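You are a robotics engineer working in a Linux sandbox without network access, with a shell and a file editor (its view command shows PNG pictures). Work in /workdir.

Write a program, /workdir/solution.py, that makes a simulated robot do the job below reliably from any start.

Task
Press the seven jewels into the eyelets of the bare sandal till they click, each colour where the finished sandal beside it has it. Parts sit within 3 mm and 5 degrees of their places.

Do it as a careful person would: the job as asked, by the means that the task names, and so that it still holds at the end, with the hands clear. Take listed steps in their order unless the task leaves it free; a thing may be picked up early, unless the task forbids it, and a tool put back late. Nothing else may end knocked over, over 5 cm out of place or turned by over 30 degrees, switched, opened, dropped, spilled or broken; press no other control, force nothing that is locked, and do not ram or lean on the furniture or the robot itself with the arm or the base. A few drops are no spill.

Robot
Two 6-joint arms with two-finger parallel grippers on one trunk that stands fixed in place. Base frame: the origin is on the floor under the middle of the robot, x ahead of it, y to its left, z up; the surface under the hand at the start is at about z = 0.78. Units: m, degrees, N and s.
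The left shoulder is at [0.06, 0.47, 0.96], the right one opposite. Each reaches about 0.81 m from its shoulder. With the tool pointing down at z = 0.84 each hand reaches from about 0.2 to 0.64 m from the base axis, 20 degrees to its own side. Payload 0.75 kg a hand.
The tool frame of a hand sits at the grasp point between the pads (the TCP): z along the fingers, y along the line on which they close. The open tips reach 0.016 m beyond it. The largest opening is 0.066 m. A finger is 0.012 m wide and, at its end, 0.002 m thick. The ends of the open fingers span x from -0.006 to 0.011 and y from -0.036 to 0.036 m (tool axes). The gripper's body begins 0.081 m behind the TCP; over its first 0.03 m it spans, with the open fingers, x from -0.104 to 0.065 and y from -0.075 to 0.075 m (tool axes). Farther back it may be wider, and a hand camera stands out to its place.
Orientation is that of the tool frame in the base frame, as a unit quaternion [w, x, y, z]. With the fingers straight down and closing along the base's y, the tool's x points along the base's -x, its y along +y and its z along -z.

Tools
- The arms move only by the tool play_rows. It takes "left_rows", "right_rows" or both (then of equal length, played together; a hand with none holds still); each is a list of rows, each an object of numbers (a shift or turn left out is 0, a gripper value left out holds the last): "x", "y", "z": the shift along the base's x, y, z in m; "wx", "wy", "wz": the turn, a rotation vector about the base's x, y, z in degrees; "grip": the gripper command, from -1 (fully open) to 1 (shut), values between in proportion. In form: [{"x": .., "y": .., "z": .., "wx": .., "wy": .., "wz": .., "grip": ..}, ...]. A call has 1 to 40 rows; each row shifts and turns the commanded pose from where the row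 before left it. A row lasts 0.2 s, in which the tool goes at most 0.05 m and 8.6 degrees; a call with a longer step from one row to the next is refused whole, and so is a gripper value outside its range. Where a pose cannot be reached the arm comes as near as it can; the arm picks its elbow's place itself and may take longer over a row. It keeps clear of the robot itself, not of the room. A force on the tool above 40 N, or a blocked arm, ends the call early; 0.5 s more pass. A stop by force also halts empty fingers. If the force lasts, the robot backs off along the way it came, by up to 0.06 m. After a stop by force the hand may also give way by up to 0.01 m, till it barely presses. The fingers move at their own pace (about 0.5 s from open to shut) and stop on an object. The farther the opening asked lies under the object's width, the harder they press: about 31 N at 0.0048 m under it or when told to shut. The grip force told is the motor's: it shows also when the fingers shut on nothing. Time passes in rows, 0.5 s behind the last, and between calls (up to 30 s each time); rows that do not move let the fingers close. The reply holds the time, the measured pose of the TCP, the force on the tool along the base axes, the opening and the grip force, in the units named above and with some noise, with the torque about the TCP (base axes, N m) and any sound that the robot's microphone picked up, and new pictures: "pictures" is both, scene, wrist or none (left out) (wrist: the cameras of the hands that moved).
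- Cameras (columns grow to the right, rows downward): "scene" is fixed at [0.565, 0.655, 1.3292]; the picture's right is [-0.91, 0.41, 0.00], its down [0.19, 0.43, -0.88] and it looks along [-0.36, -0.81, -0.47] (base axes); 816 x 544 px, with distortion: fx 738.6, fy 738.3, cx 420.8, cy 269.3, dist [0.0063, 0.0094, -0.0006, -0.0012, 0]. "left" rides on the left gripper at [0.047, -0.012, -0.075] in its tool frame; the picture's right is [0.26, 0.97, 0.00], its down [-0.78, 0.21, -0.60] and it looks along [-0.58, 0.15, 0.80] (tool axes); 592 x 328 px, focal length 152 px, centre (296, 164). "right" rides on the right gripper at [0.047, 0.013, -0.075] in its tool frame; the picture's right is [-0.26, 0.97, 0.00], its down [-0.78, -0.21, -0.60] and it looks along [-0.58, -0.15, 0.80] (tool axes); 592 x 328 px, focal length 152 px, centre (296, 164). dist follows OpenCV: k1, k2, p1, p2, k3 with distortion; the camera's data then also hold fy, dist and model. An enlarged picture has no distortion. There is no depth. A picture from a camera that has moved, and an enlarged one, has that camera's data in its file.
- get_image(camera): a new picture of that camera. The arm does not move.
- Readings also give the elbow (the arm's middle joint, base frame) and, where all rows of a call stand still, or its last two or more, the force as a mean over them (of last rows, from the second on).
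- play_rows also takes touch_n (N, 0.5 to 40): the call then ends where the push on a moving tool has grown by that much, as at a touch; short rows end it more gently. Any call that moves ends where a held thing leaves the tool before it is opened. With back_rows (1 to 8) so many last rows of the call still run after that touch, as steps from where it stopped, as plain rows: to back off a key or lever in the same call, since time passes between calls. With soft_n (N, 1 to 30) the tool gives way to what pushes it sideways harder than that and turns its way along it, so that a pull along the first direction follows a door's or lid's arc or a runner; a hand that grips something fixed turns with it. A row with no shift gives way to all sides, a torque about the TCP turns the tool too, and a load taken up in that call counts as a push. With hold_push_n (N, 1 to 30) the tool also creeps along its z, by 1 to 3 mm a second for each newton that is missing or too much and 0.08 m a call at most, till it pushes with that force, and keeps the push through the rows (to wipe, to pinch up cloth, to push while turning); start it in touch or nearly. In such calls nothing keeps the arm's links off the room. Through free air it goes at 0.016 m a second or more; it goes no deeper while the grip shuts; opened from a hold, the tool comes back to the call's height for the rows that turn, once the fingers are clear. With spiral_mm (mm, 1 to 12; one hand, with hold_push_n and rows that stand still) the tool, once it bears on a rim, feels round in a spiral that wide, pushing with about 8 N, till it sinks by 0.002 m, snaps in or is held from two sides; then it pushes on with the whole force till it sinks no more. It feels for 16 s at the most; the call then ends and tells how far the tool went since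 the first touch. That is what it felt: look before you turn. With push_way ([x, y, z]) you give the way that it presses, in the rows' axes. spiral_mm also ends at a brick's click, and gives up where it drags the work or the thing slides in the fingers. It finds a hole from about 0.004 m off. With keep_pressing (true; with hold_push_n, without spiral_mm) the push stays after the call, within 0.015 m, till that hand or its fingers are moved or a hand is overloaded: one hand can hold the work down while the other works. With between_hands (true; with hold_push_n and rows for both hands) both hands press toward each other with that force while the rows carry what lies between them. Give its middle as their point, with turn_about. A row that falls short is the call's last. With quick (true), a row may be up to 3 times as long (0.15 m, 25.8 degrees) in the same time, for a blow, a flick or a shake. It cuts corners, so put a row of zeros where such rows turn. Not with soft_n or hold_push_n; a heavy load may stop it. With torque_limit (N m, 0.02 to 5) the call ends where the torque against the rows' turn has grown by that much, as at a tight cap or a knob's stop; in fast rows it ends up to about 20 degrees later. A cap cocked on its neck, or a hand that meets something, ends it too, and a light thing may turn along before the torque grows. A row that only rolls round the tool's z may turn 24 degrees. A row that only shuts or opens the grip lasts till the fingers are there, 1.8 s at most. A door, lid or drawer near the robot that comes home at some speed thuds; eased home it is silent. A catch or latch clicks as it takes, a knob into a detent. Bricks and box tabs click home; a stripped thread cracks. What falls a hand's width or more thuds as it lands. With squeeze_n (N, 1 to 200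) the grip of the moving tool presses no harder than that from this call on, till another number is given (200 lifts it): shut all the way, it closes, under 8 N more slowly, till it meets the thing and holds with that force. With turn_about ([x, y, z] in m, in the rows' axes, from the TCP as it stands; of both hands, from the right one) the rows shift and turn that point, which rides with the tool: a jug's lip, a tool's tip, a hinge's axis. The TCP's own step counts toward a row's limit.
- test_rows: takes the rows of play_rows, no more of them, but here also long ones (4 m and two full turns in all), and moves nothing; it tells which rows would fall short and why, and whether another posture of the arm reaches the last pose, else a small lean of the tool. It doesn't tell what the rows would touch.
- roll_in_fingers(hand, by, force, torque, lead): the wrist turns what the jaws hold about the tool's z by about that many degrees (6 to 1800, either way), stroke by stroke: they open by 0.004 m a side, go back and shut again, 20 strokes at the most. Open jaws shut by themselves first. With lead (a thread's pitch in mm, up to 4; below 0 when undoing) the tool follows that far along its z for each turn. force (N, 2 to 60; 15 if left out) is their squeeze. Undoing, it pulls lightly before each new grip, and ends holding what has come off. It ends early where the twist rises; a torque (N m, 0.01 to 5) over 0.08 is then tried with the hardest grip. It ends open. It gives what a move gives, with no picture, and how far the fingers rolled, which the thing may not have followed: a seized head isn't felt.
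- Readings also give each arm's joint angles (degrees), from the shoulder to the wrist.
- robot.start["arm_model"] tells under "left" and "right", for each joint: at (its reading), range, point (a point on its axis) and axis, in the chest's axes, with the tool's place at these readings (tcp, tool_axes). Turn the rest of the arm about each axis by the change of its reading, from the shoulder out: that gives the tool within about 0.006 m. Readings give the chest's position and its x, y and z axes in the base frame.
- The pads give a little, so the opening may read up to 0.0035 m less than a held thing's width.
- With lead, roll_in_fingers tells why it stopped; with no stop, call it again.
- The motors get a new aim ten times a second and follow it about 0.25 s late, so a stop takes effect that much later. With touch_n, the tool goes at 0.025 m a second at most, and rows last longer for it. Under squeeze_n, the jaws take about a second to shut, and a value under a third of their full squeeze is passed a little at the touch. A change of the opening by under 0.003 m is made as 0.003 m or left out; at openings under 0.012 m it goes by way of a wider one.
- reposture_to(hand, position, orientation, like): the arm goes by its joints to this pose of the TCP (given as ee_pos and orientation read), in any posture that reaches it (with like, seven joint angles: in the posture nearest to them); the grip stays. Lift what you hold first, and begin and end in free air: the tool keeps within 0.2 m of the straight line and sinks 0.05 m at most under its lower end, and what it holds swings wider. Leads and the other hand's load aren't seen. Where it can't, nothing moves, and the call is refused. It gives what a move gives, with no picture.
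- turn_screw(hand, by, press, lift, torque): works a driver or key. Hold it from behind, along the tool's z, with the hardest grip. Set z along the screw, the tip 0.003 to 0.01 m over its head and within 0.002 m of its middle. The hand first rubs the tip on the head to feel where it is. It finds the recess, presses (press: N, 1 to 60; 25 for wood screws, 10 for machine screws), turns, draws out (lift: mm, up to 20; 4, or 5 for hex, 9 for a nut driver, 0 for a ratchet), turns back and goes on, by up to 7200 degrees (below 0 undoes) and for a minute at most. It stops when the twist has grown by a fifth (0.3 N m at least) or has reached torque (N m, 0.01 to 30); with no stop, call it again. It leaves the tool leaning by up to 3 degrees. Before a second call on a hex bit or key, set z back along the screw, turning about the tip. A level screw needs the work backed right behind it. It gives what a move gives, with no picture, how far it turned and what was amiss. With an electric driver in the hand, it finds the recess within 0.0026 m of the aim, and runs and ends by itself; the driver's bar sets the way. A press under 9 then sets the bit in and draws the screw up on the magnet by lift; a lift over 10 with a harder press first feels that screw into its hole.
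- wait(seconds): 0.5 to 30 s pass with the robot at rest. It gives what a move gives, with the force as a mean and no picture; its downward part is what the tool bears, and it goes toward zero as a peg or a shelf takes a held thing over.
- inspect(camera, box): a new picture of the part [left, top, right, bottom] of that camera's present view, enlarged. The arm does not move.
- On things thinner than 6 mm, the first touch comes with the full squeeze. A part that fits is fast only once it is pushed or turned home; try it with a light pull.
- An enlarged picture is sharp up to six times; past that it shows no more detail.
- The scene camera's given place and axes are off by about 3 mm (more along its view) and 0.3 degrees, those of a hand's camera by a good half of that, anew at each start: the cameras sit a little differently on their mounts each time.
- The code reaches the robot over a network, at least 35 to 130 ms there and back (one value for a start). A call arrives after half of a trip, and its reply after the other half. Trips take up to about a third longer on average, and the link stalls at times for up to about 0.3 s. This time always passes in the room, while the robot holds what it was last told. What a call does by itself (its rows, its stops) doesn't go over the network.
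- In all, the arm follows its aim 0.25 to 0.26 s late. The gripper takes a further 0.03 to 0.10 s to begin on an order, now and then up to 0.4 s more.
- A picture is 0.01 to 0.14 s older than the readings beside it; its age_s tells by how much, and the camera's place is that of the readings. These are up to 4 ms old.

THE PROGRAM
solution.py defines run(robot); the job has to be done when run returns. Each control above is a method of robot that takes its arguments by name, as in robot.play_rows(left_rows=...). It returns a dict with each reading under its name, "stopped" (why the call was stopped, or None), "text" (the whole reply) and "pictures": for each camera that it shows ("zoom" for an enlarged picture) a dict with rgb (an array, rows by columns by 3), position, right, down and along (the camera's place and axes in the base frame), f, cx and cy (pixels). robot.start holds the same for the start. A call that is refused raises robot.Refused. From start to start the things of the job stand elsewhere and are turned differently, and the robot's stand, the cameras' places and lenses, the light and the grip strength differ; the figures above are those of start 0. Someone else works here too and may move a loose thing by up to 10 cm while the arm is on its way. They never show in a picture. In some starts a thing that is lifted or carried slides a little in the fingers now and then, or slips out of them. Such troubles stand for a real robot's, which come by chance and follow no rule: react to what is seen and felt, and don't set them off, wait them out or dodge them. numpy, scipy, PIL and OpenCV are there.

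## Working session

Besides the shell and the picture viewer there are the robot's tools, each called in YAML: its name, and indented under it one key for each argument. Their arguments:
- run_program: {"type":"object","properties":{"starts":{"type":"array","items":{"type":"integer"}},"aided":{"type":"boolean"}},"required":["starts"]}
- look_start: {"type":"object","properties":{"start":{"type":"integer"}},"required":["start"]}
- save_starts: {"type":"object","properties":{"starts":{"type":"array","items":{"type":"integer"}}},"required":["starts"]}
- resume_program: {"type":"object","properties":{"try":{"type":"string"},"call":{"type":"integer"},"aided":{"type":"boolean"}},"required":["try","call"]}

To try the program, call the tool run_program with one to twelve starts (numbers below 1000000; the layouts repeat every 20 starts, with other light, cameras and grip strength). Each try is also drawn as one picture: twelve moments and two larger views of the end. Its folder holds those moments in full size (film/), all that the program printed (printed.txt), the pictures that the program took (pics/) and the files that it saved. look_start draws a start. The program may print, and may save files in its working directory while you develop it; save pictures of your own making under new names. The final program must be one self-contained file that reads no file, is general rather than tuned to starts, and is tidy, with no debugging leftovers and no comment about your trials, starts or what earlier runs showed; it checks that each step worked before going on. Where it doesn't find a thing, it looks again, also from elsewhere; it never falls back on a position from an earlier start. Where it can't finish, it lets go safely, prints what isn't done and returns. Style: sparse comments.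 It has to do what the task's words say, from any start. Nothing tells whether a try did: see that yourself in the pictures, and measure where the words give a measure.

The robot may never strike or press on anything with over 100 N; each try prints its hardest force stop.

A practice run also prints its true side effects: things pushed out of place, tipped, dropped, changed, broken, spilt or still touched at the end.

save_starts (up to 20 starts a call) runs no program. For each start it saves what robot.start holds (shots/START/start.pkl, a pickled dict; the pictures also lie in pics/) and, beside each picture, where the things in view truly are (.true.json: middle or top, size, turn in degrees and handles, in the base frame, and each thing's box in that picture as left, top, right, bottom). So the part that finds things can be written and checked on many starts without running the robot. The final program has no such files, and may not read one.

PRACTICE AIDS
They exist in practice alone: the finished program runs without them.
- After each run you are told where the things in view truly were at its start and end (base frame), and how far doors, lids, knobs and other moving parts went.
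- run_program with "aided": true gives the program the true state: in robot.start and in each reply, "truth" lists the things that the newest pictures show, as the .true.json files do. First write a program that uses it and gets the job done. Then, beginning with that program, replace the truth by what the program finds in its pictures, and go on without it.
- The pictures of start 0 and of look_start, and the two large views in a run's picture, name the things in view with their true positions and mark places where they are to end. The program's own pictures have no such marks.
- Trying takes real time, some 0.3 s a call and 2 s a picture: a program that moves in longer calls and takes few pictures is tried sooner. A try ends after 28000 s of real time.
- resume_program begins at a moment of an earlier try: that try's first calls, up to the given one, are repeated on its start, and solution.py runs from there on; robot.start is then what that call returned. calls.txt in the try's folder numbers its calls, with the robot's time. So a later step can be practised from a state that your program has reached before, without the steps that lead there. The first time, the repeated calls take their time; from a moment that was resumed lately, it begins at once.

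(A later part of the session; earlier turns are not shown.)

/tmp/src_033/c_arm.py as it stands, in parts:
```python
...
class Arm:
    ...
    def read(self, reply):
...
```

run_program:
  starts: [116,303,304,305,307,308,309,310,311,312,314,316]

```text
start 116: the program ran to its end; ended at 1118 s after 719 calls; force stops 0; side effects: none; picture: runs/033_start116/film.png
truly, at the start (base frame, m): red jewel middle [0.373, -0.283, 0.788], turned 26.0 degrees; white jewel middle [0.365, -0.106, 0.802], turned 71.0 degrees; white jewel middle [0.444, -0.273, 0.788], turned 26.0 degrees; green jewel middle [0.329, -0.18, 0.8], turned 32.0 degrees; green jewel middle [0.487, -0.271, 0.788], turned 14.0 degrees; blue jewel middle [0.4, -0.143, 0.807], turned -90.0 degrees; blue jewel middle [0.44, -0.143, 0.807], turned -90.0 degrees; bare sandal middle [0.378, 0.07, 0.822], turned 90.0 degrees; sandal board middle [0.44, 0.0, 0.792], turned -90.0 degrees; finished sandal middle [0.502, 0.07, 0.829], turned 90.0 degrees; right bench drawer middle [0.456, -0.487, 0.662], slid to 0.0 (shut 0.0, open 0.33); middle bench drawer middle [0.456, 0.02, 0.662], slid to 0.0 (shut 0.0, open 0.33)
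truly, at the end (base frame, m): red jewel middle [0.378, 0.119, 0.853], turned -98.0 degrees; white jewel middle [0.35, 0.119, 0.853], turned -47.0 degrees; white jewel middle [0.406, 0.12, 0.853], turned -98.0 degrees; green jewel middle [0.392, 0.15, 0.851], turned -98.0 degrees; green jewel middle [0.362, 0.15, 0.851], turned -99.0 degrees; blue jewel middle [0.393, 0.088, 0.856], turned -12.0 degrees; blue jewel middle [0.363, 0.088, 0.856], turned -13.0 degrees; bare sandal middle [0.378, 0.071, 0.822], turned 90.0 degrees; finished sandal middle [0.502, 0.07, 0.829], turned 90.0 degrees; right bench drawer middle [0.456, -0.487, 0.662], slid to 0.0 (shut 0.0, open 0.33); sandal board middle [0.44, 0.0, 0.792], turned -90.0 degrees; school shoe middle [0.669, 0.385, 0.815], turned 4.0 degrees; left bench drawer middle [0.456, 0.527, 0.662], slid to 0.0 (shut 0.0, open 0.33); school shoe middle [0.671, 0.275, 0.815], turned 4.0 degrees; olive duster middle [0.656, 0.134, 0.793], its own corners [[0.718, 0.196, 0.781], [0.599, 0.175, 0.782], [0.599, 0.105, 0.782], [0.72, 0.099, 0.782]], 36% lying open
truly, parts that move: right bench drawer slides from 0 (shut) to 330 (open) mm: 0 at the start, 0 to 0 on the way, 0 at the end; middle bench drawer slides from 0 (shut) to 330 (open) mm: 0 at the start, 0 to 0 on the way, 0 at the end; left bench drawer slides from 0 (shut) to 330 (open) mm: 0 at the start, 0 to 0 on the way, 0 at the end; right small cupboard door turns from 0 (shut) to 112 (open) degrees: 0 at the start, 0 to 0 on the way, 0 at the end; left small cupboard door turns from 0 (shut) to 112 (open) degrees: 0 at the start, 0 to 0 on the way, 0 at the end
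A step did not work: the jewel lies otherwise than it seemed.
All seven jewels have clicked in and match the sample.
fails 1 clicked 7 filled 7 cpu 112

start 303: the program ran to its end; ended at 1187 s after 778 calls; force stops 0; side effects: none; picture: runs/033_start303/film.png
truly, at the start (base frame, m): red jewel middle [0.306, -0.288, 0.788], turned -114.0 degrees; white jewel middle [0.29, -0.14, 0.8], turned -38.0 degrees; white jewel middle [0.414, -0.356, 0.788], turned -92.0 degrees; green jewel middle [0.31, -0.237, 0.807], turned -90.0 degrees; green jewel middle [0.385, -0.318, 0.788], turned 101.0 degrees; blue jewel middle [0.357, -0.154, 0.8], turned -71.0 degrees; blue jewel middle [0.39, -0.193, 0.807], turned -90.0 degrees; flat sandal middle [0.624, 0.487, 0.807], turned -12.0 degrees; school shoe middle [0.619, 0.335, 0.815], turned 4.0 degrees; flat sandal middle [0.656, 0.613, 0.807], turned -12.0 degrees; school shoe middle [0.621, 0.225, 0.815], turned 4.0 degrees
truly, at the end (base frame, m): red jewel middle [0.329, 0.069, 0.853], turned -137.0 degrees; white jewel middle [0.301, 0.068, 0.853], turned -148.0 degrees; white jewel middle [0.357, 0.069, 0.853], turned 65.0 degrees; green jewel middle [0.313, 0.1, 0.851], turned -78.0 degrees; green jewel middle [0.343, 0.1, 0.851], turned -99.0 degrees; blue jewel middle [0.314, 0.038, 0.856], turned -99.0 degrees; blue jewel middle [0.344, 0.038, 0.856], turned -20.0 degrees; bare sandal middle [0.329, 0.021, 0.822], turned 91.0 degrees; sandal board middle [0.39, -0.05, 0.792], turned -90.0 degrees; school shoe middle [0.619, 0.335, 0.815], turned 4.0 degrees; finished sandal middle [0.452, 0.02, 0.829], turned 90.0 degrees; school shoe middle [0.621, 0.225, 0.815],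 turned 4.0 degrees; flat sandal middle [0.624, 0.487, 0.807], turned -12.0 degrees; olive duster middle [0.606, 0.084, 0.793], its own corners [[0.668, 0.146, 0.781], [0.549, 0.125, 0.782], [0.549, 0.055, 0.782], [0.67, 0.049, 0.782]], 36% lying open
truly, parts that move: right bench drawer slides from 0 (shut) to 330 (open) mm: 0 at the start, 0 to 0 on the way, 0 at the end; left small cupboard door turns from 0 (shut) to 112 (open) degrees: 0 at the start, 0 to 0 on the way, 0 at the end; right small cupboard door turns from 0 (shut) to 112 (open) degrees: 0 at the start, 0 to 0 on the way, 0 at the end; middle bench drawer slides from 0 (shut) to 330 (open) mm: 0 at the start, 0 to 0 on the way, 0 at the end
A step did not work: the hand came down beside the eyelet.
A step did not work: the right arm was stopped (stopped in row 5 (right hand): the held thing left the tool; the commanded pose is now the measured one).
A step did not work: the jewel is not where it was.
A step did not work: something is in the fingers' way.
All seven jewels have clicked in and match the sample.
fails 4 clicked 7 filled 7 cpu 153

start 304: the program ran to its end; ended at 1031 s after 684 calls; force stops 0; side effects: none; picture: runs/033_start304/film.png
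truly, at the start (base frame, m): red jewel middle [0.415, -0.157, 0.788], turned -40.0 degrees; white jewel middle [0.358, 0.008, 0.8], turned 75.0 degrees; white jewel middle [0.455, -0.126, 0.802], turned -86.0 degrees; green jewel middle [0.366, -0.141, 0.788], turned 2.0 degrees; green jewel middle [0.502, 0.0, 0.8], turned 73.0 degrees; blue jewel middle [0.4, -0.043, 0.807], turned -90.0 degrees; blue jewel middle [0.404, 0.003, 0.8], turned 67.0 degrees; bare sandal middle [0.378, 0.17, 0.822], turned 90.0 degrees; sandal board middle [0.44, 0.1, 0.792], turned -90.0 degrees; finished sandal middle [0.502, 0.17, 0.829], turned 90.0 degrees; middle bench drawer middle [0.456, 0.12, 0.662], slid to 0.0 (shut 0.0, open 0.33); olive duster middle [0.656, 0.234, 0.793], its own corners [[0.718, 0.296, 0.781], [0.599, 0.275, 0.782], [0.599, 0.205, 0.782], [0.72, 0.199, 0.782]], 36% lying open
truly, at the end (base frame, m): red jewel middle [0.377, 0.222, 0.853], turned -79.0 degrees; white jewel middle [0.405, 0.222, 0.853], turned -99.0 degrees; white jewel middle [0.349, 0.222, 0.853], turned -49.0 degrees; green jewel middle [0.362, 0.253, 0.851], turned 95.0 degrees; green jewel middle [0.392, 0.253, 0.851], turned 137.0 degrees; blue jewel middle [0.392, 0.191, 0.856], turned 10.0 degrees; blue jewel middle [0.362, 0.191, 0.856], turned -168.0 degrees; bare sandal middle [0.377, 0.174, 0.822], turned 90.0 degrees; finished sandal middle [0.502, 0.17, 0.829], turned 90.0 degrees; sandal board middle [0.44, 0.1, 0.792], turned -90.0 degrees; right bench drawer middle [0.456, -0.387, 0.662], slid to 0.0 (shut 0.0, open 0.33); olive duster middle [0.656, 0.234, 0.793], its own corners [[0.718, 0.296, 0.781], [0.599, 0.275, 0.782], [0.599, 0.205, 0.782], [0.72,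 0.199, 0.782]], 36% lying open; school shoe middle [0.671, 0.375, 0.815], turned 4.0 degrees; middle bench drawer middle [0.456, 0.12, 0.662], slid to 0.0 (shut 0.0, open 0.33); school shoe middle [0.669, 0.485, 0.815], turned 4.0 degrees
truly, parts that move: middle bench drawer slides from 0 (shut) to 330 (open) mm: 0 at the start, 0 to 0 on the way, 0 at the end; right bench drawer slides from 0 (shut) to 330 (open) mm: 0 at the start, 0 to 0 on the way, 0 at the end; left small cupboard door turns from 0 (shut) to 112 (open) degrees: 0 at the start, 0 to 0 on the way, 0 at the end; left bench drawer slides from 0 (shut) to 330 (open) mm: 0 at the start, 0 to 0 on the way, 0 at the end; right small cupboard door turns from 0 (shut) to 112 (open) degrees: 0 at the start, 0 to 0 on the way, 0 at the end
A step did not work: the fingers did not close on the jewel.
A step did not work: the hand came down beside the eyelet.
All seven jewels have clicked in and match the sample.
fails 2 clicked 7 filled 7 cpu 107

start 305: the program ran to its end; ended at 934 s after 655 calls; force stops 0; side effects: none; picture: runs/033_start305/film.png
truly, at the start (base frame, m): red jewel middle [0.35, -0.137, 0.807], turned -90.0 degrees; white jewel middle [0.34, -0.044, 0.8], turned 75.0 degrees; white jewel middle [0.433, -0.194, 0.788], turned -175.0 degrees; green jewel middle [0.276, -0.112, 0.8], turned 133.0 degrees; green jewel middle [0.477, -0.08, 0.8], turned -83.0 degrees; blue jewel middle [0.415, -0.036, 0.8], turned 136.0 degrees; blue jewel middle [0.39, -0.093, 0.807], turned -90.0 degrees; bare sandal middle [0.328, 0.12, 0.822], turned 90.0 degrees; finished sandal middle [0.452, 0.12, 0.829], turned 90.0 degrees; sandal board middle [0.39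, 0.05, 0.792], turned -90.0 degrees; olive duster middle [0.606, 0.184, 0.793], its own corners [[0.668, 0.246, 0.781], [0.549, 0.225, 0.782], [0.549, 0.154, 0.782], [0.67, 0.148, 0.782]], 36% lying open; school shoe middle [0.621, 0.325, 0.815], turned 4.0 degrees
truly, at the end (base frame, m): red jewel middle [0.328, 0.169, 0.853], turned 45.0 degrees; white jewel middle [0.356, 0.169, 0.853], turned -74.0 degrees; white jewel middle [0.3, 0.169, 0.853], turned -77.0 degrees; green jewel middle [0.313, 0.2, 0.851], turned -45.0 degrees; green jewel middle [0.343, 0.2, 0.851], turned -135.0 degrees; blue jewel middle [0.313, 0.138, 0.856], turned -13.0 degrees; blue jewel middle [0.343, 0.138, 0.856], turned -36.0 degrees; bare sandal middle [0.328, 0.121, 0.822], turned 90.0 degrees; finished sandal middle [0.452, 0.12, 0.829], turned 90.0 degrees; school shoe middle [0.621, 0.325, 0.815], turned 4.0 degrees; sandal board middle [0.39, 0.05, 0.792], turned -90.0 degrees; school shoe middle [0.619, 0.435, 0.815], turned 4.0 degrees; olive duster middle [0.606, 0.184, 0.793], its own corners [[0.668, 0.246, 0.781], [0.549, 0.225, 0.782], [0.549, 0.154, 0.782], [0.67, 0.148, 0.782]], 36% lying open; right small cupboard door middle [0.774, -0.369, 1.002], turned to 0.0 degrees (shut 0.0, open 112.0); flat sandal middle [0.624, 0.587, 0.807], turned -12.0 degrees
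truly, parts that move: right small cupboard door turns from 0 (shut) to 112 (open) degrees: 0 at the start, 0 to 0 on the way, 0 at the end; left small cupboard door turns from 0 (shut) to 112 (open) degrees: 0 at the start, 0 to 0 on the way, 0 at the end; middle bench drawer slides from 0 (shut) to 330 (open) mm: 0 at the start, 0 to 0 on the way, 0 at the end
All seven jewels have clicked in and match the sample.
fails 0 clicked 7 filled 7 cpu 97

start 307: the program ran to its end; ended at 1034 s after 698 calls; force stops 0; side effects: none; picture: runs/033_start307/film.png
truly, at the start (base frame, m): red jewel middle [0.333, -0.075, 0.8], turned 139.0 degrees; white jewel middle [0.285, 0.042, 0.8], turned 98.0 degrees; white jewel middle [0.376, -0.067, 0.8], turned 94.0 degrees; green jewel middle [0.281, -0.07, 0.8], turned 150.0 degrees; green jewel middle [0.452, -0.096, 0.788], turned -83.0 degrees; blue jewel middle [0.358, 0.071, 0.8], turned -38.0 degrees; blue jewel middle [0.4, 0.059, 0.8], turned 41.0 degrees; bare sandal middle [0.328, 0.22, 0.822], turned 90.0 degrees; sandal board middle [0.39, 0.15, 0.792], turned -90.0 degrees; finished sandal middle [0.452, 0.22, 0.829], turned 90.0 degrees; olive duster middle [0.606, 0.284, 0.793], its own corners [[0.668, 0.346, 0.781], [0.549, 0.325, 0.782], [0.549, 0.255, 0.782], [0.67, 0.249, 0.782]], 36% lying open; left small cupboard door middle [0.774, 0.009, 1.002], turned to 0.0 degrees (shut 0.0, open 112.0)
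truly, at the end (base frame, m): red jewel middle [0.328, 0.268, 0.853], turned -52.0 degrees; white jewel middle [0.3, 0.268, 0.853], turned -74.0 degrees; white jewel middle [0.356, 0.268, 0.853], turned -81.0 degrees; green jewel middle [0.312, 0.299, 0.851], turned -70.0 degrees; green jewel middle [0.342, 0.299, 0.851], turned -110.0 degrees; blue jewel middle [0.343, 0.237, 0.856], turned -114.0 degrees; blue jewel middle [0.313, 0.237, 0.856], turned -169.0 degrees; bare sandal middle [0.328, 0.22, 0.822], turned 90.0 degrees; finished sandal middle [0.452, 0.22, 0.829], turned 90.0 degrees; sandal board middle [0.39, 0.15, 0.792], turned -90.0 degrees; olive duster middle [0.606, 0.284, 0.793], its own corners [[0.668, 0.346, 0.781], [0.549, 0.325, 0.782], [0.549, 0.255, 0.782], [0.67, 0.249, 0.782]], 36% lying open; school shoe middle [0.621, 0.425, 0.815], turned 4.0 degrees; school shoe middle [0.619, 0.535, 0.815], turned 4.0 degrees; tie of the olive duster middle [0.705, 0.28, 0.782]
truly, parts that move: left small cupboard door turns from 0 (shut) to 112 (open) degrees: 0 at the start, 0 to 0 on the way, 0 at the end; right small cupboard door turns from 0 (shut) to 112 (open) degrees: 0 at the start, 0 to 0 on the way, 0 at the end; right bench drawer slides from 0 (shut) to 330 (open) mm: 0 at the start, 0 to 0 on the way, 0 at the end; middle bench drawer slides from 0 (shut) to 330 (open) mm: 0 at the start, 0 to 0 on the way, 0 at the end
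A step did not work: something is in the fingers' way.
All seven jewels have clicked in and match the sample.
fails 1 clicked 7 filled 7 cpu 108

start 308: the program ran to its end; ended at 1033 s after 731 calls; force stops 0; side effects: none; picture: runs/033_start308/film.png
truly, at the start (base frame, m): red jewel middle [0.355, -0.291, 0.788], turned 177.0 degrees; white jewel middle [0.332, -0.146, 0.802], turned 111.0 degrees; white jewel middle [0.395, -0.296, 0.788], turned 80.0 degrees; green jewel middle [0.325, -0.297, 0.788], turned 51.0 degrees; green jewel middle [0.427, -0.275, 0.8], turned 117.0 degrees; blue jewel middle [0.361, -0.133, 0.8], turned -2.0 degrees; blue jewel middle [0.409, -0.155, 0.8], turned 36.0 degrees; flat sandal middle [0.624, 0.487, 0.807], turned -12.0 degrees; school shoe middle [0.619, 0.335, 0.815], turned 4.0 degrees; flat sandal middle [0.656, 0.613, 0.807], turned -12.0 degrees; school shoe middle [0.621, 0.225, 0.815], turned 4.0 degrees; sandal board middle [0.39, -0.05, 0.792], turned -90.0 degrees
truly, at the end (base frame, m): red jewel middle [0.328, 0.068, 0.853], turned 114.0 degrees; white jewel middle [0.356, 0.068, 0.853], turned 107.0 degrees; white jewel middle [0.3, 0.068, 0.853], turned -72.0 degrees; green jewel middle [0.314, 0.099, 0.851], turned -107.0 degrees; green jewel middle [0.344, 0.099, 0.851], turned -10.0 degrees; blue jewel middle [0.313, 0.037, 0.856], turned 142.0 degrees; blue jewel middle [0.343, 0.037, 0.856], turned -65.0 degrees; bare sandal middle [0.328, 0.02, 0.822], turned 89.0 degrees; sandal board middle [0.39, -0.05, 0.792], turned -90.0 degrees; school shoe middle [0.619, 0.335, 0.815], turned 4.0 degrees; finished sandal middle [0.452, 0.02, 0.829], turned 90.0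 degrees; school shoe middle [0.621, 0.225, 0.815], turned 4.0 degrees; flat sandal middle [0.624, 0.487, 0.807], turned -12.0 degrees; olive duster middle [0.606, 0.084, 0.793], its own corners [[0.668, 0.146, 0.781], [0.549, 0.125, 0.782], [0.549, 0.055, 0.782], [0.67, 0.049, 0.782]], 36% lying open
truly, parts that move: right bench drawer slides from 0 (shut) to 330 (open) mm: 0 at the start, 0 to 0 on the way, 0 at the end; left small cupboard door turns from 0 (shut) to 112 (open) degrees: 0 at the start, 0 to 0 on the way, 0 at the end; right small cupboard door turns from 0 (shut) to 112 (open) degrees: 0 at the start, 0 to 0 on the way, 0 at the end
A step did not work: the jewel is not where it was.
A step did not work: the hand came down beside the eyelet.
All seven jewels have clicked in and match the sample.
fails 2 clicked 7 filled 7 cpu 106

start 309: the program ran to its end; ended at 930 s after 649 calls; force stops 0; side effects: none; picture: runs/033_start309/film.png
truly, at the start (base frame, m): red jewel middle [0.327, -0.321, 0.788], turned 65.0 degrees; white jewel middle [0.367, -0.149, 0.8], turned 145.0 degrees; white jewel middle [0.44, -0.3, 0.788], turned -178.0 degrees; green jewel middle [0.371, -0.299, 0.788], turned -107.0 degrees; green jewel middle [0.489, -0.26, 0.8], turned 178.0 degrees; blue jewel middle [0.35, -0.237, 0.807], turned -23.0 degrees; blue jewel middle [0.39, -0.193, 0.807], turned -90.0 degrees; bare sandal middle [0.328, 0.02, 0.822], turned 90.0 degrees; sandal board middle [0.39, -0.05, 0.792], turned -90.0 degrees; finished sandal middle [0.452, 0.02, 0.829], turned 90.0 degrees; middle bench drawer middle [0.406, -0.03, 0.662], slid to 0.0 (shut 0.0, open 0.33); olive duster middle [0.606, 0.084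, 0.793], its own corners [[0.668, 0.146, 0.781], [0.549, 0.125, 0.782], [0.549, 0.055, 0.782], [0.67, 0.049, 0.782]], 36% lying open
truly, at the end (base frame, m): red jewel middle [0.327, 0.07, 0.853], turned -102.0 degrees; white jewel middle [0.299, 0.069, 0.853], turned -42.0 degrees; white jewel middle [0.355, 0.07, 0.853], turned 172.0 degrees; green jewel middle [0.312, 0.1, 0.851], turned -98.0 degrees; green jewel middle [0.342, 0.101, 0.851], turned -44.0 degrees; blue jewel middle [0.343, 0.038, 0.856], turned 50.0 degrees; blue jewel middle [0.313, 0.038, 0.856], turned -10.0 degrees; bare sandal middle [0.328, 0.022, 0.822], turned 91.0 degrees; sandal board middle [0.39, -0.05, 0.792], turned -90.0 degrees; school shoe middle [0.619, 0.335, 0.815], turned 4.0 degrees; finished sandal middle [0.452, 0.02, 0.829], turned 90.0 degrees; left bench drawer middle [0.406, 0.477, 0.662], slid to 0.0 (shut 0.0, open 0.33); school shoe middle [0.621, 0.225, 0.815], turned 4.0 degrees; flat sandal middle [0.624, 0.487, 0.807], turned -12.0 degrees; olive duster middle [0.606, 0.084, 0.793], its own corners [[0.668, 0.146, 0.781], [0.549, 0.125, 0.782], [0.549, 0.055, 0.782], [0.67, 0.049, 0.782]], 36% lying open
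truly, parts that move: middle bench drawer slides from 0 (shut) to 330 (open) mm: 0 at the start, 0 to 0 on the way, 0 at the end; left bench drawer slides from 0 (shut) to 330 (open) mm: 0 at the start, 0 to 0 on the way, 0 at the end; left small cupboard door turns from 0 (shut) to 112 (open) degrees: 0 at the start, 0 to 0 on the way, 0 at the end; right small cupboard door turns from 0 (shut) to 112 (open) degrees: 0 at the start, 0 to 0 on the way, 0 at the end
A step did not work: the hand came down beside the eyelet.
All seven jewels have clicked in and match the sample.
fails 1 clicked 7 filled 7 cpu 83

start 310: the program ran to its end; ended at 1111 s after 757 calls; force stops 0; side effects: none; picture: runs/033_start310/film.png
truly, at the start (base frame, m): red jewel middle [0.418, -0.215, 0.788], turned 48.0 degrees; white jewel middle [0.366, -0.062, 0.802], turned 109.0 degrees; white jewel middle [0.457, -0.167, 0.8], turned 103.0 degrees; green jewel middle [0.36, -0.137, 0.807], turned -90.0 degrees; green jewel middle [0.579, -0.093, 0.79], turned -69.0 degrees; blue jewel middle [0.425, -0.063, 0.8], turned 92.0 degrees; blue jewel middle [0.461, -0.059, 0.8], turned 86.0 degrees; bare sandal middle [0.378, 0.12, 0.822], turned 90.0 degrees; sandal board middle [0.44, 0.05, 0.792], turned -90.0 degrees; finished sandal middle [0.502, 0.12, 0.829], turned 90.0 degrees; middle bench drawer middle [0.456, 0.07, 0.662], slid to 0.0 (shut 0.0, open 0.33); olive duster middle [0.656, 0.184, 0.793], its own corners [[0.718, 0.246, 0.781], [0.599, 0.225, 0.782], [0.599, 0.155, 0.782], [0.72, 0.149, 0.782]], 36% lying open
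truly, at the end (base frame, m): red jewel middle [0.376, 0.171, 0.853], turned -117.0 degrees; white jewel middle [0.348, 0.171, 0.853], turned -111.0 degrees; white jewel middle [0.404, 0.171, 0.853], turned -100.0 degrees; green jewel middle [0.361, 0.202, 0.851], turned 36.0 degrees; green jewel middle [0.391, 0.202, 0.851], turned 13.0 degrees; blue jewel middle [0.361, 0.14, 0.856], turned -49.0 degrees; blue jewel middle [0.391, 0.14, 0.856], turned -47.0 degrees; bare sandal middle [0.376, 0.123, 0.822], turned 90.0 degrees; finished sandal middle [0.502, 0.12, 0.829], turned 90.0 degrees; right bench drawer middle [0.456, -0.437, 0.662], slid to 0.0 (shut 0.0, open 0.33); sandal board middle [0.44, 0.05, 0.792], turned -90.0 degrees; school shoe middle [0.671, 0.325, 0.815], turned 4.0 degrees; school shoe middle [0.669, 0.435, 0.815], turned 4.0 degrees; olive duster middle [0.656, 0.184, 0.793], its own corners [[0.718, 0.246, 0.781], [0.599, 0.225, 0.782], [0.599, 0.155, 0.782], [0.72, 0.149, 0.782]], 36% lying open; left bench drawer middle [0.456, 0.577, 0.662], slid to 0.0 (shut 0.0, open 0.33); middle bench drawer middle [0.456, 0.07, 0.662], slid to 0.0 (shut 0.0, open 0.33)
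truly, parts that move: middle bench drawer slides from 0 (shut) to 330 (open) mm: 0 at the start, 0 to 0 on the way, 0 at the end; left bench drawer slides from 0 (shut) to 330 (open) mm: 0 at the start, 0 to 0 on the way, 0 at the end; right bench drawer slides from 0 (shut) to 330 (open) mm: 0 at the start, 0 to 0 on the way, 0 at the end; left small cupboard door turns from 0 (shut) to 112 (open) degrees: 0 at the start, 0 to 0 on the way, 0 at the end; right small cupboard door turns from 0 (shut) to 112 (open) degrees: 0 at the start, 0 to 0 on the way, 0 at the end
A step did not work: the hand came down beside the eyelet.
A step did not work: the hand came down beside the eyelet.
A jewel has come loose again.
All seven jewels have clicked in and match the sample.
fails 2 clicked 7 filled 7 cpu 101

start 311: the program ran to its end; ended at 1114 s after 757 calls; force stops 0; side effects: none; picture: runs/033_start311/film.png
truly, at the start (base frame, m): red jewel middle [0.373, -0.121, 0.788], turned -42.0 degrees; white jewel middle [0.322, 0.013, 0.802], turned 168.0 degrees; white jewel middle [0.42, -0.18, 0.788], turned 91.0 degrees; green jewel middle [0.339, -0.102, 0.788], turned 143.0 degrees; green jewel middle [0.56, -0.096, 0.788], turned -47.0 degrees; blue jewel middle [0.4, 0.007, 0.807], turned -90.0 degrees; blue jewel middle [0.452, 0.039, 0.8], turned 142.0 degrees; bare sandal middle [0.378, 0.22, 0.822], turned 90.0 degrees; sandal board middle [0.44, 0.15, 0.792], turned -90.0 degrees; finished sandal middle [0.502, 0.22, 0.829], turned 90.0 degrees; middle bench drawer middle [0.456, 0.17, 0.662], slid to 0.0 (shut 0.0, open 0.33); olive duster middle [0.656, 0.284, 0.793], its own corners [[0.718, 0.346, 0.781], [0.599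, 0.325, 0.782], [0.599, 0.255, 0.782], [0.72, 0.249, 0.782]], 36% lying open
truly, at the end (base frame, m): red jewel middle [0.378, 0.268, 0.853], turned -80.0 degrees; white jewel middle [0.35, 0.268, 0.853], turned -79.0 degrees; white jewel middle [0.406, 0.268, 0.853], turned -164.0 degrees; green jewel middle [0.363, 0.299, 0.851], turned -124.0 degrees; green jewel middle [0.393, 0.299, 0.851], turned -105.0 degrees; blue jewel middle [0.393, 0.237, 0.856], turned 41.0 degrees; blue jewel middle [0.363, 0.237, 0.856], turned -84.0 degrees; bare sandal middle [0.378, 0.22, 0.822], turned 90.0 degrees; finished sandal middle [0.502, 0.22, 0.829], turned 90.0 degrees; sandal board middle [0.44, 0.15, 0.792], turned -90.0 degrees; right bench drawer middle [0.456, -0.337, 0.662], slid to 0.0 (shut 0.0, open 0.33); olive duster middle [0.656, 0.284, 0.793], its own corners [[0.718, 0.346, 0.781], [0.599, 0.325, 0.782], [0.599, 0.255, 0.782], [0.72, 0.249, 0.782]], 36% lying open; middle bench drawer middle [0.456, 0.17, 0.662], slid to 0.0 (shut 0.0, open 0.33); school shoe middle [0.671, 0.425, 0.815], turned 4.0 degrees; school shoe middle [0.669, 0.535, 0.815], turned 4.0 degrees
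truly, parts that move: middle bench drawer slides from 0 (shut) to 330 (open) mm: 0 at the start, 0 to 0 on the way, 0 at the end; right bench drawer slides from 0 (shut) to 330 (open) mm: 0 at the start, 0 to 0 on the way, 0 at the end; right small cupboard door turns from 0 (shut) to 112 (open) degrees: 0 at the start, 0 to 0 on the way, 0 at the end; left small cupboard door turns from 0 (shut) to 112 (open) degrees: 0 at the start, 0 to 0 on the way, 0 at the end; left bench drawer slides from 0 (shut) to 330 (open) mm: 0 at the start, 0 to 0 on the way, 0 at the end
A step did not work: the jewel is not where it was.
All seven jewels have clicked in and match the sample.
fails 1 clicked 7 filled 7 cpu 108

start 312: the program ran to its end; ended at 1018 s after 680 calls; force stops 0; side effects: none; picture: runs/033_start312/film.png
truly, at the start (base frame, m): red jewel middle [0.418, -0.123, 0.8], turned 123.0 degrees; white jewel middle [0.395, -0.003, 0.8], turned 44.0 degrees; white jewel middle [0.457, -0.13, 0.8], turned 154.0 degrees; green jewel middle [0.41, -0.196, 0.788], turned -42.0 degrees; green jewel middle [0.468, -0.009, 0.8], turned -21.0 degrees; blue jewel middle [0.345, -0.002, 0.8], turned 72.0 degrees; blue jewel middle [0.44, -0.043, 0.807], turned -90.0 degrees; bare sandal middle [0.378, 0.17, 0.822], turned 90.0 degrees; sandal board middle [0.44, 0.1, 0.792], turned -90.0 degrees; finished sandal middle [0.502, 0.17, 0.829], turned 90.0 degrees; middle bench drawer middle [0.456, 0.12, 0.662], slid to 0.0 (shut 0.0, open 0.33)
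truly, at the end (base frame, m): red jewel middle [0.376, 0.216, 0.853], turned -105.0 degrees; white jewel middle [0.404, 0.216, 0.853], turned -104.0 degrees; white jewel middle [0.348, 0.216, 0.853], turned -101.0 degrees; green jewel middle [0.362, 0.247, 0.851], turned 17.0 degrees; green jewel middle [0.392, 0.247, 0.851], turned -11.0 degrees; blue jewel middle [0.391, 0.185, 0.856], turned -78.0 degrees; blue jewel middle [0.361, 0.185, 0.856], turned -11.0 degrees; bare sandal middle [0.376, 0.168, 0.822], turned 89.0 degrees; finished sandal middle [0.5, 0.165, 0.829], turned 89.0 degrees; sandal board middle [0.437, 0.096, 0.792], turned -91.0 degrees; right bench drawer middle [0.456, -0.387, 0.662], slid to 0.0 (shut 0.0, open 0.33); olive duster middle [0.656, 0.234, 0.793], its own corners [[0.718, 0.296, 0.781], [0.599, 0.275, 0.782], [0.599, 0.204, 0.782], [0.72, 0.198, 0.782]], 36% lying open; school shoe middle [0.671, 0.375, 0.815], turned 4.0 degrees; middle bench drawer middle [0.456, 0.12, 0.662], slid to 0.0 (shut 0.0, open 0.33); school shoe middle [0.669, 0.485, 0.815], turned 4.0 degrees
truly, parts that move: middle bench drawer slides from 0 (shut) to 330 (open) mm: 0 at the start, 0 to 0 on the way, 0 at the end; right bench drawer slides from 0 (shut) to 330 (open) mm: 0 at the start, 0 to 0 on the way, 0 at the end; right small cupboard door turns from 0 (shut) to 112 (open) degrees: 0 at the start, 0 to 0 on the way, 0 at the end; left small cupboard door turns from 0 (shut) to 112 (open) degrees: 0 at the start, 0 to 0 on the way, 0 at the end
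A step did not work: something is in the fingers' way.
A step did not work: the fingers do not get round the jewel.
A step did not work: the jewel lies otherwise than it seemed.
A step did not work: the hand came down beside the eyelet.
All seven jewels have clicked in and match the sample.
fails 4 clicked 7 filled 7 cpu 111

start 314: the program ran to its end; ended at 1023 s after 678 calls; force stops 0; side effects: none; picture: runs/033_start314/film.png
truly, at the start (base frame, m): red jewel middle [0.371, -0.135, 0.788], turned 78.0 degrees; white jewel middle [0.31, 0.007, 0.807], turned -90.0 degrees; white jewel middle [0.39, -0.037, 0.807], turned -90.0 degrees; green jewel middle [0.335, -0.108, 0.788], turned 54.0 degrees; green jewel middle [0.415, -0.099, 0.788], turned -70.0 degrees; blue jewel middle [0.35, 0.007, 0.807], turned -90.0 degrees; blue jewel middle [0.39, 0.007, 0.807], turned -90.0 degrees; bare sandal middle [0.328, 0.22, 0.822], turned 90.0 degrees; sandal board middle [0.39, 0.15, 0.792], turned -90.0 degrees; finished sandal middle [0.452, 0.22, 0.829], turned 90.0 degrees; middle bench drawer middle [0.406, 0.17, 0.662], slid to 0.0 (shut 0.0, open 0.33); olive duster middle [0.606, 0.284, 0.793], its own corners [[0.668, 0.346, 0.781], [0.549, 0.325, 0.782], [0.549, 0.254, 0.782], [0.67, 0.248, 0.782]], 36% lying open
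truly, at the end (base frame, m): red jewel middle [0.327, 0.268, 0.853], turned -77.0 degrees; white jewel middle [0.355, 0.269, 0.853], turned -11.0 degrees; white jewel middle [0.299, 0.268, 0.853], turned 11.0 degrees; green jewel middle [0.342, 0.3, 0.851], turned -99.0 degrees; green jewel middle [0.312, 0.299, 0.851], turned -81.0 degrees; blue jewel middle [0.343, 0.238, 0.856], turned 63.0 degrees; blue jewel middle [0.313, 0.237, 0.856], turned 46.0 degrees; bare sandal middle [0.328, 0.22, 0.822], turned 90.0 degrees; finished sandal middle [0.452, 0.22, 0.829], turned 90.0 degrees; sandal board middle [0.39, 0.15, 0.792], turned -90.0 degrees; olive duster middle [0.606, 0.284, 0.793], its own corners [[0.668, 0.346, 0.781], [0.549, 0.325, 0.782], [0.549, 0.254, 0.782], [0.67, 0.248, 0.782]], 36% lying open; school shoe middle [0.621, 0.425, 0.815], turned 4.0 degrees; school shoe middle [0.619, 0.535, 0.815], turned 4.0 degrees; tie of the olive duster middle [0.705, 0.28, 0.782]
truly, parts that move: middle bench drawer slides from 0 (shut) to 330 (open) mm: 0 at the start, 0 to 0 on the way, 0 at the end; right bench drawer slides from 0 (shut) to 330 (open) mm: 0 at the start, 0 to 0 on the way, 0 at the end; left small cupboard door turns from 0 (shut) to 112 (open) degrees: 0 at the start, 0 to 0 on the way, 0 at the end; right small cupboard door turns from 0 (shut) to 112 (open) degrees: 0 at the start, 0 to 0 on the way, 0 at the end
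A step did not work: something is in the fingers' way.
All seven jewels have clicked in and match the sample.
fails 1 clicked 7 filled 7 cpu 95

start 316: the program ran to its end; ended at 1111 s after 697 calls; force stops 0; side effects: none; picture: runs/033_start316/film.png
truly, at the start (base frame, m): red jewel middle [0.373, -0.283, 0.788], turned 26.0 degrees; white jewel middle [0.365, -0.106, 0.802], turned 71.0 degrees; white jewel middle [0.444, -0.273, 0.788], turned 26.0 degrees; green jewel middle [0.329, -0.18, 0.8], turned 32.0 degrees; green jewel middle [0.487, -0.271, 0.788], turned 14.0 degrees; blue jewel middle [0.4, -0.143, 0.807], turned -90.0 degrees; blue jewel middle [0.44, -0.143, 0.807], turned -90.0 degrees; bare sandal middle [0.378, 0.07, 0.822], turned 90.0 degrees; sandal board middle [0.44, 0.0, 0.792], turned -90.0 degrees; finished sandal middle [0.502, 0.07, 0.829], turned 90.0 degrees
truly, at the end (base frame, m): red jewel middle [0.377, 0.12, 0.853], turned -9.0 degrees; white jewel middle [0.405, 0.121, 0.853], turned -43.0 degrees; white jewel middle [0.349, 0.12, 0.853], turned -100.0 degrees; green jewel middle [0.391, 0.151, 0.851], turned -72.0 degrees; green jewel middle [0.361, 0.151, 0.851], turned -128.0 degrees; blue jewel middle [0.393, 0.089, 0.856], turned -44.0 degrees; blue jewel middle [0.363, 0.089, 0.856], turned 14.0 degrees; bare sandal middle [0.378, 0.072, 0.822], turned 91.0 degrees; finished sandal middle [0.502, 0.07, 0.829], turned 90.0 degrees; right bench drawer middle [0.456, -0.487, 0.662], slid to 0.0 (shut 0.0, open 0.33); sandal board middle [0.44, 0.0, 0.792], turned -90.0 degrees; school shoe middle [0.669, 0.385, 0.815], turned 4.0 degrees; left bench drawer middle [0.456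, 0.527, 0.662], slid to 0.0 (shut 0.0, open 0.33); school shoe middle [0.671, 0.275, 0.815], turned 4.0 degrees; olive duster middle [0.656, 0.134, 0.793], its own corners [[0.718, 0.196, 0.781], [0.599, 0.175, 0.782], [0.599, 0.105, 0.782], [0.72, 0.099, 0.782]], 36% lying open
truly, parts that move: middle bench drawer slides from 0 (shut) to 330 (open) mm: 0 at the start, 0 to 0 on the way, 0 at the end; left bench drawer slides from 0 (shut) to 330 (open) mm: 0 at the start, 0 to 0 on the way, 0 at the end; right bench drawer slides from 0 (shut) to 330 (open) mm: 0 at the start, 0 to 0 on the way, 0 at the end; left small cupboard door turns from 0 (shut) to 112 (open) degrees: 0 at the start, 0 to 0 on the way, 0 at the end; right small cupboard door turns from 0 (shut) to 112 (open) degrees: 0 at the start, 0 to 0 on the way, 0 at the end
A step did not work: the jewel is not where it was.
All seven jewels have clicked in and match the sample.
fails 1 clicked 7 filled 7 cpu 104
```

```bash
cd /workdir; python3 - <<'E'
import glob,re
for d in sorted(glob.glob('runs/033_*')+glob.glob('runs/029_*')):
    L=open(d+'/log.txt').read().split('\n')
    for i,l in enumerate(L):
        if 'FAILED the hand came down' in l:
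            print(d[5:])
            blk=[x for x in L[i-24:i+24]]
            for x in L[i-16:i+22]:
                if re.search('offset h(11|0|6)|FAILED|heard|eyelet|PRESS',x): print('   ',re.sub(r'\s+',' ',x)[:120])
E
```

```text
029_start130
     212 325.8 eyelet [6, 5] [1.43 0.92 0.92 0.9 0.9 0.36 0.3 ]
     219 334.1 offset h11 [-0. 0.3 11.4] F [-6.2 7.4 0.5] held [ 6.3 0.2 13.7]
     221 336.3 offset h0 [ 3.5 -2.5 5.5] F [ 0.8 -0.8 11.4] held [ 5.9 0.4 13.5]
     221 336.3 FAILED the hand came down beside the eyelet
     223 338.6 eyelet [6, 5] [1.2 0.7 0.7 0.75 0.76 0.14 0.08]
     230 346.0 offset h11 [ 0.2 1.1 11.1] F [ 2. -1. 4.2] held [ 6.5 0.1 11.8]
     232 347.9 offset h11 [-0.8 0.1 10.2] F [-1.9 2.5 3.2] held [ 6.5 0. 11.9]
     234 349.8 offset h11 [ 0.3 -0.4 11.3] F [-6.7 7.4 -0.1] held [ 6.5 0. 11.9]
029_start131
     891 1305.3 offset h11 [-0.6 0.6 12.3] F [ 2. -1.4 4.1] held [ 4.8 -0.2 11.7]
     893 1307.1 offset h11 [-0.8 1.4 9.2] F [-0.9 1.2 2.8] held [ 4.9 -0.2 11.8]
     895 1308.9 offset h11 [-0.7 -0.3 9.6] F [ 3.3 -0.8 -2.7] held [ 4.8 -0.2 11.9]
     897 1310.7 offset h11 [-0.3 -0. 10.5] F [ 4.2 -2.9 -4.1] held [ 4.8 -0.2 11.9]
     899 1312.8 offset h0 [ 4.1 -1.1 6.9] F [-0.3 0.6 13.9] held [ 4.4 -0.1 11.7]
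     899 1312.8 FAILED the hand came down beside the eyelet
     901 1315.0 eyelet [2, 1] [0.6 0.04 0.04 0.45 0.47 0.63 0.64]
     908 1321.8 offset h11 [-0.4 -0.5 11.1] F [ 0.2 -0.5 4.7] held [ 4.9 -0.1 10.9]
     910 1323.5 offset h11 [-0.2 0.2 11.6] F [ 8.3 -5.7 -2.3] held [ 4.9 -0.1 11. ]
     912 1325.7 offset h0 [-1.3 -0. 2.5] F [-4.8 2.9 6.2] held [ 4.9 -0.1 11.1]
029_start300
     160 238.2 offset h11 [-1. 0.6 11.3] F [-7.1 5. 1.1] held [ 4.9 -0.2 12.2]
     162 240.0 offset h11 [ 0.6 -0.5 10.2] F [-5.5 3.9 1.5] held [ 4.9 -0.1 12.2]
     164 241.8 offset h11 [ 2. -0.8 11.4] F [-0.9 0.7 -4.3] held [ 5. -0. 12.2]
     166 243.8 offset h11 [-1.1 0.7 10.1] F [-6.4 4.8 0.2] held [ 4.9 -0.1 12.2]
     168 245.6 offset h11 [-0.2 -0.4 10.1] F [ 1.6 -1. -4.9] held [ 4.9 -0.1 12.2]
     170 247.9 offset h0 [ 0.2 -0.9 5.6] F [ 1.3 -1.3 5.6] held [ 4.9 -0.1 12.2]
     170 247.9 FAILED the hand came down beside the eyelet
     172 250.1 eyelet [2, 1] [0.6 0.03 0.03 0.47 0.49 0.6 0.6 ]
     179 257.2 offset h11 [ 1.5 0.1 10.5] F [ 0.3 -0.9 4.6] held [ 5.4 -0.3 11.8]
     181 259.1 offset h11 [-1.4 -0.4 10.2] F [ 6.9 -5.9 -3.6] held [ 5.4 -0.3 11.9]
     183 260.9 offset h11 [-0.3 0.5 11.3] F [-5.6 6.1 -0.3] held [ 5.4 -0.3 11.9]
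029_start306
     244 367.7 offset h11 [ 0.6 -1.5 9.2] F [11. -8.8 -1.6] held [ 4. 0.1 10.7]
     246 369.5 offset h11 [-1. 1. 11.3] F [ 5.3 -5.7 -4.3] held [ 3.8 0. 10.7]
     248 371.4 offset h11 [-1.7 1.6 11.6] F [-0.2 1. -3.1] held [ 3.7 -0.1 10.7]
     250 373.2 offset h11 [-1.1 0.7 11.7] F [-3.8 5.2 1. ] held [ 3.8 -0.1 10.8]
     252 375.1 offset h11 [ 0.8 0.1 11.5] F [-5.2 5.3 1.7] held [ 3.7 -0.1 10.8]
     254 377.4 offset h0 [ 0.9 -1.1 5.2] F [-8.2 7.7 8.6] held [ 3.7 -0. 10.8]
     254 377.4 FAILED the hand came down beside the eyelet
     256 379.6 eyelet [6, 5] [1.13 0.64 0.64 0.71 0.72 0.08 0.05]
     263 387.1 offset h11 [-0. 1.4 9.7] F [0.3 0.2 3.5] held [ 4. -0.1 10.3]
     265 388.9 offset h11 [ 1.5 0.3 11. ] F [ 11.7 -10.8 -1.9] held [ 4. 0. 10.4]
     267 390.8 offset h11 [-0.3 -0.2 10.9] F [ 3.2 -2.5 -3.7] held [ 4. 0.1 10.5]
033_start303
     152 210.8 offset h11 [ 0.3 0.7 11.8] F [-2.9 3.6 2.3] held [ 5.8 -0.2 10.6]
     154 212.5 offset h11 [-0.2 0.8 9.9] F [ 6.7 -8.9 -1.5] held [ 5.8 -0.3 10.7]
     156 214.3 offset h11 [0.1 0. 9.3] F [ 5.8 -6.6 -3.9] held [ 5.8 -0.2 10.8]
     158 216.2 offset h0 [-0.5 -0.5 4.9] F [ 1.3 -1.2 14. ] held [ 5.7 -0.2 10.8]
     158 216.2 FAILED the hand came down beside the eyelet
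     160 218.3 eyelet [3, 4] [1.68 0.87 0.87 0.02 0.02 1.14 1.14]
     167 225.2 offset h11 [ 0.3 0.7 10.7] F [ 0.7 -1.2 3.7] held [ 4.6 0.4 13.2]
     169 227.0 offset h11 [-0.2 0.7 10.2] F [ 0.9 -0.2 4. ] held [ 4.7 0.3 13.3]
     171 229.1 offset h0 [-0.1 -0.1 2.2] F [-2.6 3.7 7. ] held [ 4.6 0.3 13.3]
     172 231.0 !! play_rows {'heard': 'snap'}
033_start304
     547 827.7 offset h11 [-0.5 -0.5 10.5] F [ 2.4 -1.5 4.3] held [ 5.3 0.2 11.5]
     549 829.5 offset h11 [-2.2 0.4 10.8] F [ 9.6 -8. -2. ] held [ 5.2 0.1 11.5]
     551 831.3 offset h11 [ 0.4 -0.9 11.9] F [ 7.7 -6.3 -1.7] held [ 5.3 0. 11.6]
     553 833.1 offset h11 [-0.9 0.4 10.4] F [-7.8 6.3 -0.4] held [ 5.2 -0. 11.6]
     555 834.9 offset h11 [ 0. -0.3 11. ] F [ 1.9 -1.7 -4.7] held [ 5.3 0.1 11.7]
     557 837.1 offset h0 [ 1.2 -0.7 5.1] F [-8.1 6.5 6. ] held [ 5.2 0.1 11.6]
     557 837.1 FAILED the hand came down beside the eyelet
     559 839.3 eyelet [6, 5] [1.72 0.92 0.94 1.03 1.03 0.07 0.05]
     566 846.6 offset h11 [ 0.1 0.1 11. ] F [ 2. -1.9 3.8] held [ 5.9 -0.1 10.4]
     568 848.8 offset h0 [-0.6 -0.7 2. ] F [-0.3 0.2 9.8] held [ 5.7 -0.1 10.4]
     569 850.7 !! play_rows {'heard': 'snap'}
033_start308
     322 447.2 eyelet [0] [0.12 0.95 0.95 1.76 1.79 1.66 1.67]
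     329 456.1 offset h11 [ 0.5 -0.1 10.6] F [-5.3 7.5 0.9] held [ 6.3 -0.1 9.4]
     331 458.2 offset h0 [ 2.8 -2.7 9.2] F [ 3.4 -3. 18. ] held [ 6.2 -0.1 9.3]
     331 458.2 FAILED the hand came down beside the eyelet
     333 460.3 eyelet [0] [0.08 0.93 0.94 1.74 1.77 1.66 1.67]
     340 467.1 offset h11 [ 0.2 0.6 10.3] F [-5.5 9.1 1. ] held [ 6.3 -0.2 9.4]
     342 468.9 offset h11 [-0.7 -0.4 8. ] F [ 8.7 -13.5 -2. ] held [ 6.2 -0.2 9.4]
     344 470.6 offset h11 [-1.3 -0.6 10.4] F [ 5. -10. -5.2] held [ 6.2 -0.2 9.5]
033_start309
     118 172.9 eyelet [0] [0.11 0.75 0.75 1.64 1.67 1.61 1.62]
     125 181.1 offset h11 [-1.2 1.3 9.9] F [-6.8 9.2 1. ] held [ 5.8 -0. 8.8]
     127 182.8 offset h11 [ 0.4 -0. 9.5] F [ 7.7 -11.3 -2.3] held [5.8 0. 8.8]
     129 184.7 offset h0 [ 0.2 -1.3 6.4] F [ 0.9 -0.7 12.1] held [ 5.7 -0. 8.8]
     129 184.7 FAILED the hand came down beside the eyelet
     131 186.9 eyelet [0] [0.06 0.72 0.72 1.6 1.63 1.6 1.61]
     138 193.4 offset h11 [0.3 1.3 9.8] F [-5.4 8.9 0.7] held [ 5.7 -0.3 8.7]
     140 195.2 offset h11 [ 0.5 -0.3 9.2] F [ 8.5 -12.2 -1.8] held [ 5.7 -0.2 8.8]
     142 197.1 offset h0 [-0.3 -0.6 3. ] F [ 4. -5.8 9.9] held [ 5.7 -0.2 8.7]
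     143 199.0 !! play_rows {'heard': 'snap'}
033_start310
     138 210.1 offset h11 [ 0.9 -0.8 10.4] F [-7.6 5.7 1.8] held [ 4.9 -0.1 12.9]
     140 211.8 offset h11 [ 1.7 -0.6 9.4] F [ 9.9 -8.3 -2.7] held [ 4.9 -0.1 12.9]
     142 213.5 offset h11 [-1.3 0.4 11.3] F [10. -8.7 -4.1] held [ 5. -0.1 12.9]
     144 215.2 offset h11 [-2.2 0. 11.3] F [-2.1 1.5 -0.2] held [ 5. -0.1 12.9]
     146 216.9 offset h11 [-0.7 -0.2 11.7] F [ 3.6 -3.8 -4. ] held [ 5. 0. 12.9]
     148 219.0 offset h0 [ 0.8 -1.2 6.8] F [-5.9 3.8 9.1] held [ 5. -0.1 12.9]
     148 219.0 FAILED the hand came down beside the eyelet
     150 221.1 eyelet [1, 2] [0.63 0.19 0.2 0.9 0.95 1.15 1.18]
     157 227.6 offset h11 [ 0.2 0.1 11.9] F [-7.4 6.4 0.4] held [ 5. -0. 13.]
     159 229.6 offset h0 [ 1.1 -0.8 6.9] F [ 0.1 0.9 12.8] held [ 5. -0. 13.]
     159 229.6 FAILED the hand came down beside the eyelet
     161 231.7 eyelet [1, 2] [0.64 0.19 0.19 0.89 0.94 1.14 1.18]
033_start310
     150 221.1 eyelet [1, 2] [0.63 0.19 0.2 0.9 0.95 1.15 1.18]
     157 227.6 offset h11 [ 0.2 0.1 11.9] F [-7.4 6.4 0.4] held [ 5. -0. 13.]
     159 229.6 offset h0 [ 1.1 -0.8 6.9] F [ 0.1 0.9 12.8] held [ 5. -0. 13.]
     159 229.6 FAILED the hand came down beside the eyelet
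     161 231.7 eyelet [1, 2] [0.64 0.19 0.19 0.89 0.94 1.14 1.18]
     168 238.4 offset h11 [ 0.1 0.8 10.3] F [ 0.5 -0.8 4.2] held [ 5. -0.1 12.9]
     170 240.1 offset h11 [-0.3 0.9 9.6] F [ 5.9 -5. -1.4] held [ 5. -0.1 12.8]
     172 241.8 offset h11 [-0.6 -0. 10.5] F [ 1.4 -1.6 -4.4] held [ 5. -0.1 12.8]
033_start312
     451 681.7 offset h11 [-1.4 -1.3 9.8] F [-0.1 -0.2 4.2] held [ 5.1 0.1 12.4]
     453 683.5 offset h11 [-0.6 0.3 9.6] F [ 4.4 -3.7 -3.1] held [ 5.1 -0. 12.4]
     455 685.4 offset h11 [-0.4 0.2 9.9] F [ 0.6 -1.9 -3.7] held [ 5.1 -0. 12.4]
     457 687.5 offset h0 [ 1.2 -1.2 6.2] F [-10.6 6.2 10.1] held [ 5.1 0. 12.3]
     457 687.5 FAILED the hand came down beside the eyelet
     459 689.7 eyelet [2, 1] [0.69 0.17 0.13 0.94 0.95 1.16 1.16]
     466 696.9 offset h11 [-0.7 -0.1 11.6] F [ 1.4 -0.5 3.3] held [ 5.1 -0.1 12.3]
     468 698.8 offset h11 [-1.1 0.5 9.6] F [-1. 0.3 3.2] held [ 5.1 0. 12.3]
     470 700.6 offset h11 [0.2 2.1 9.2] F [ 6.8 -5.4 -2. ] held [ 5.1 0.1 12.3]
```

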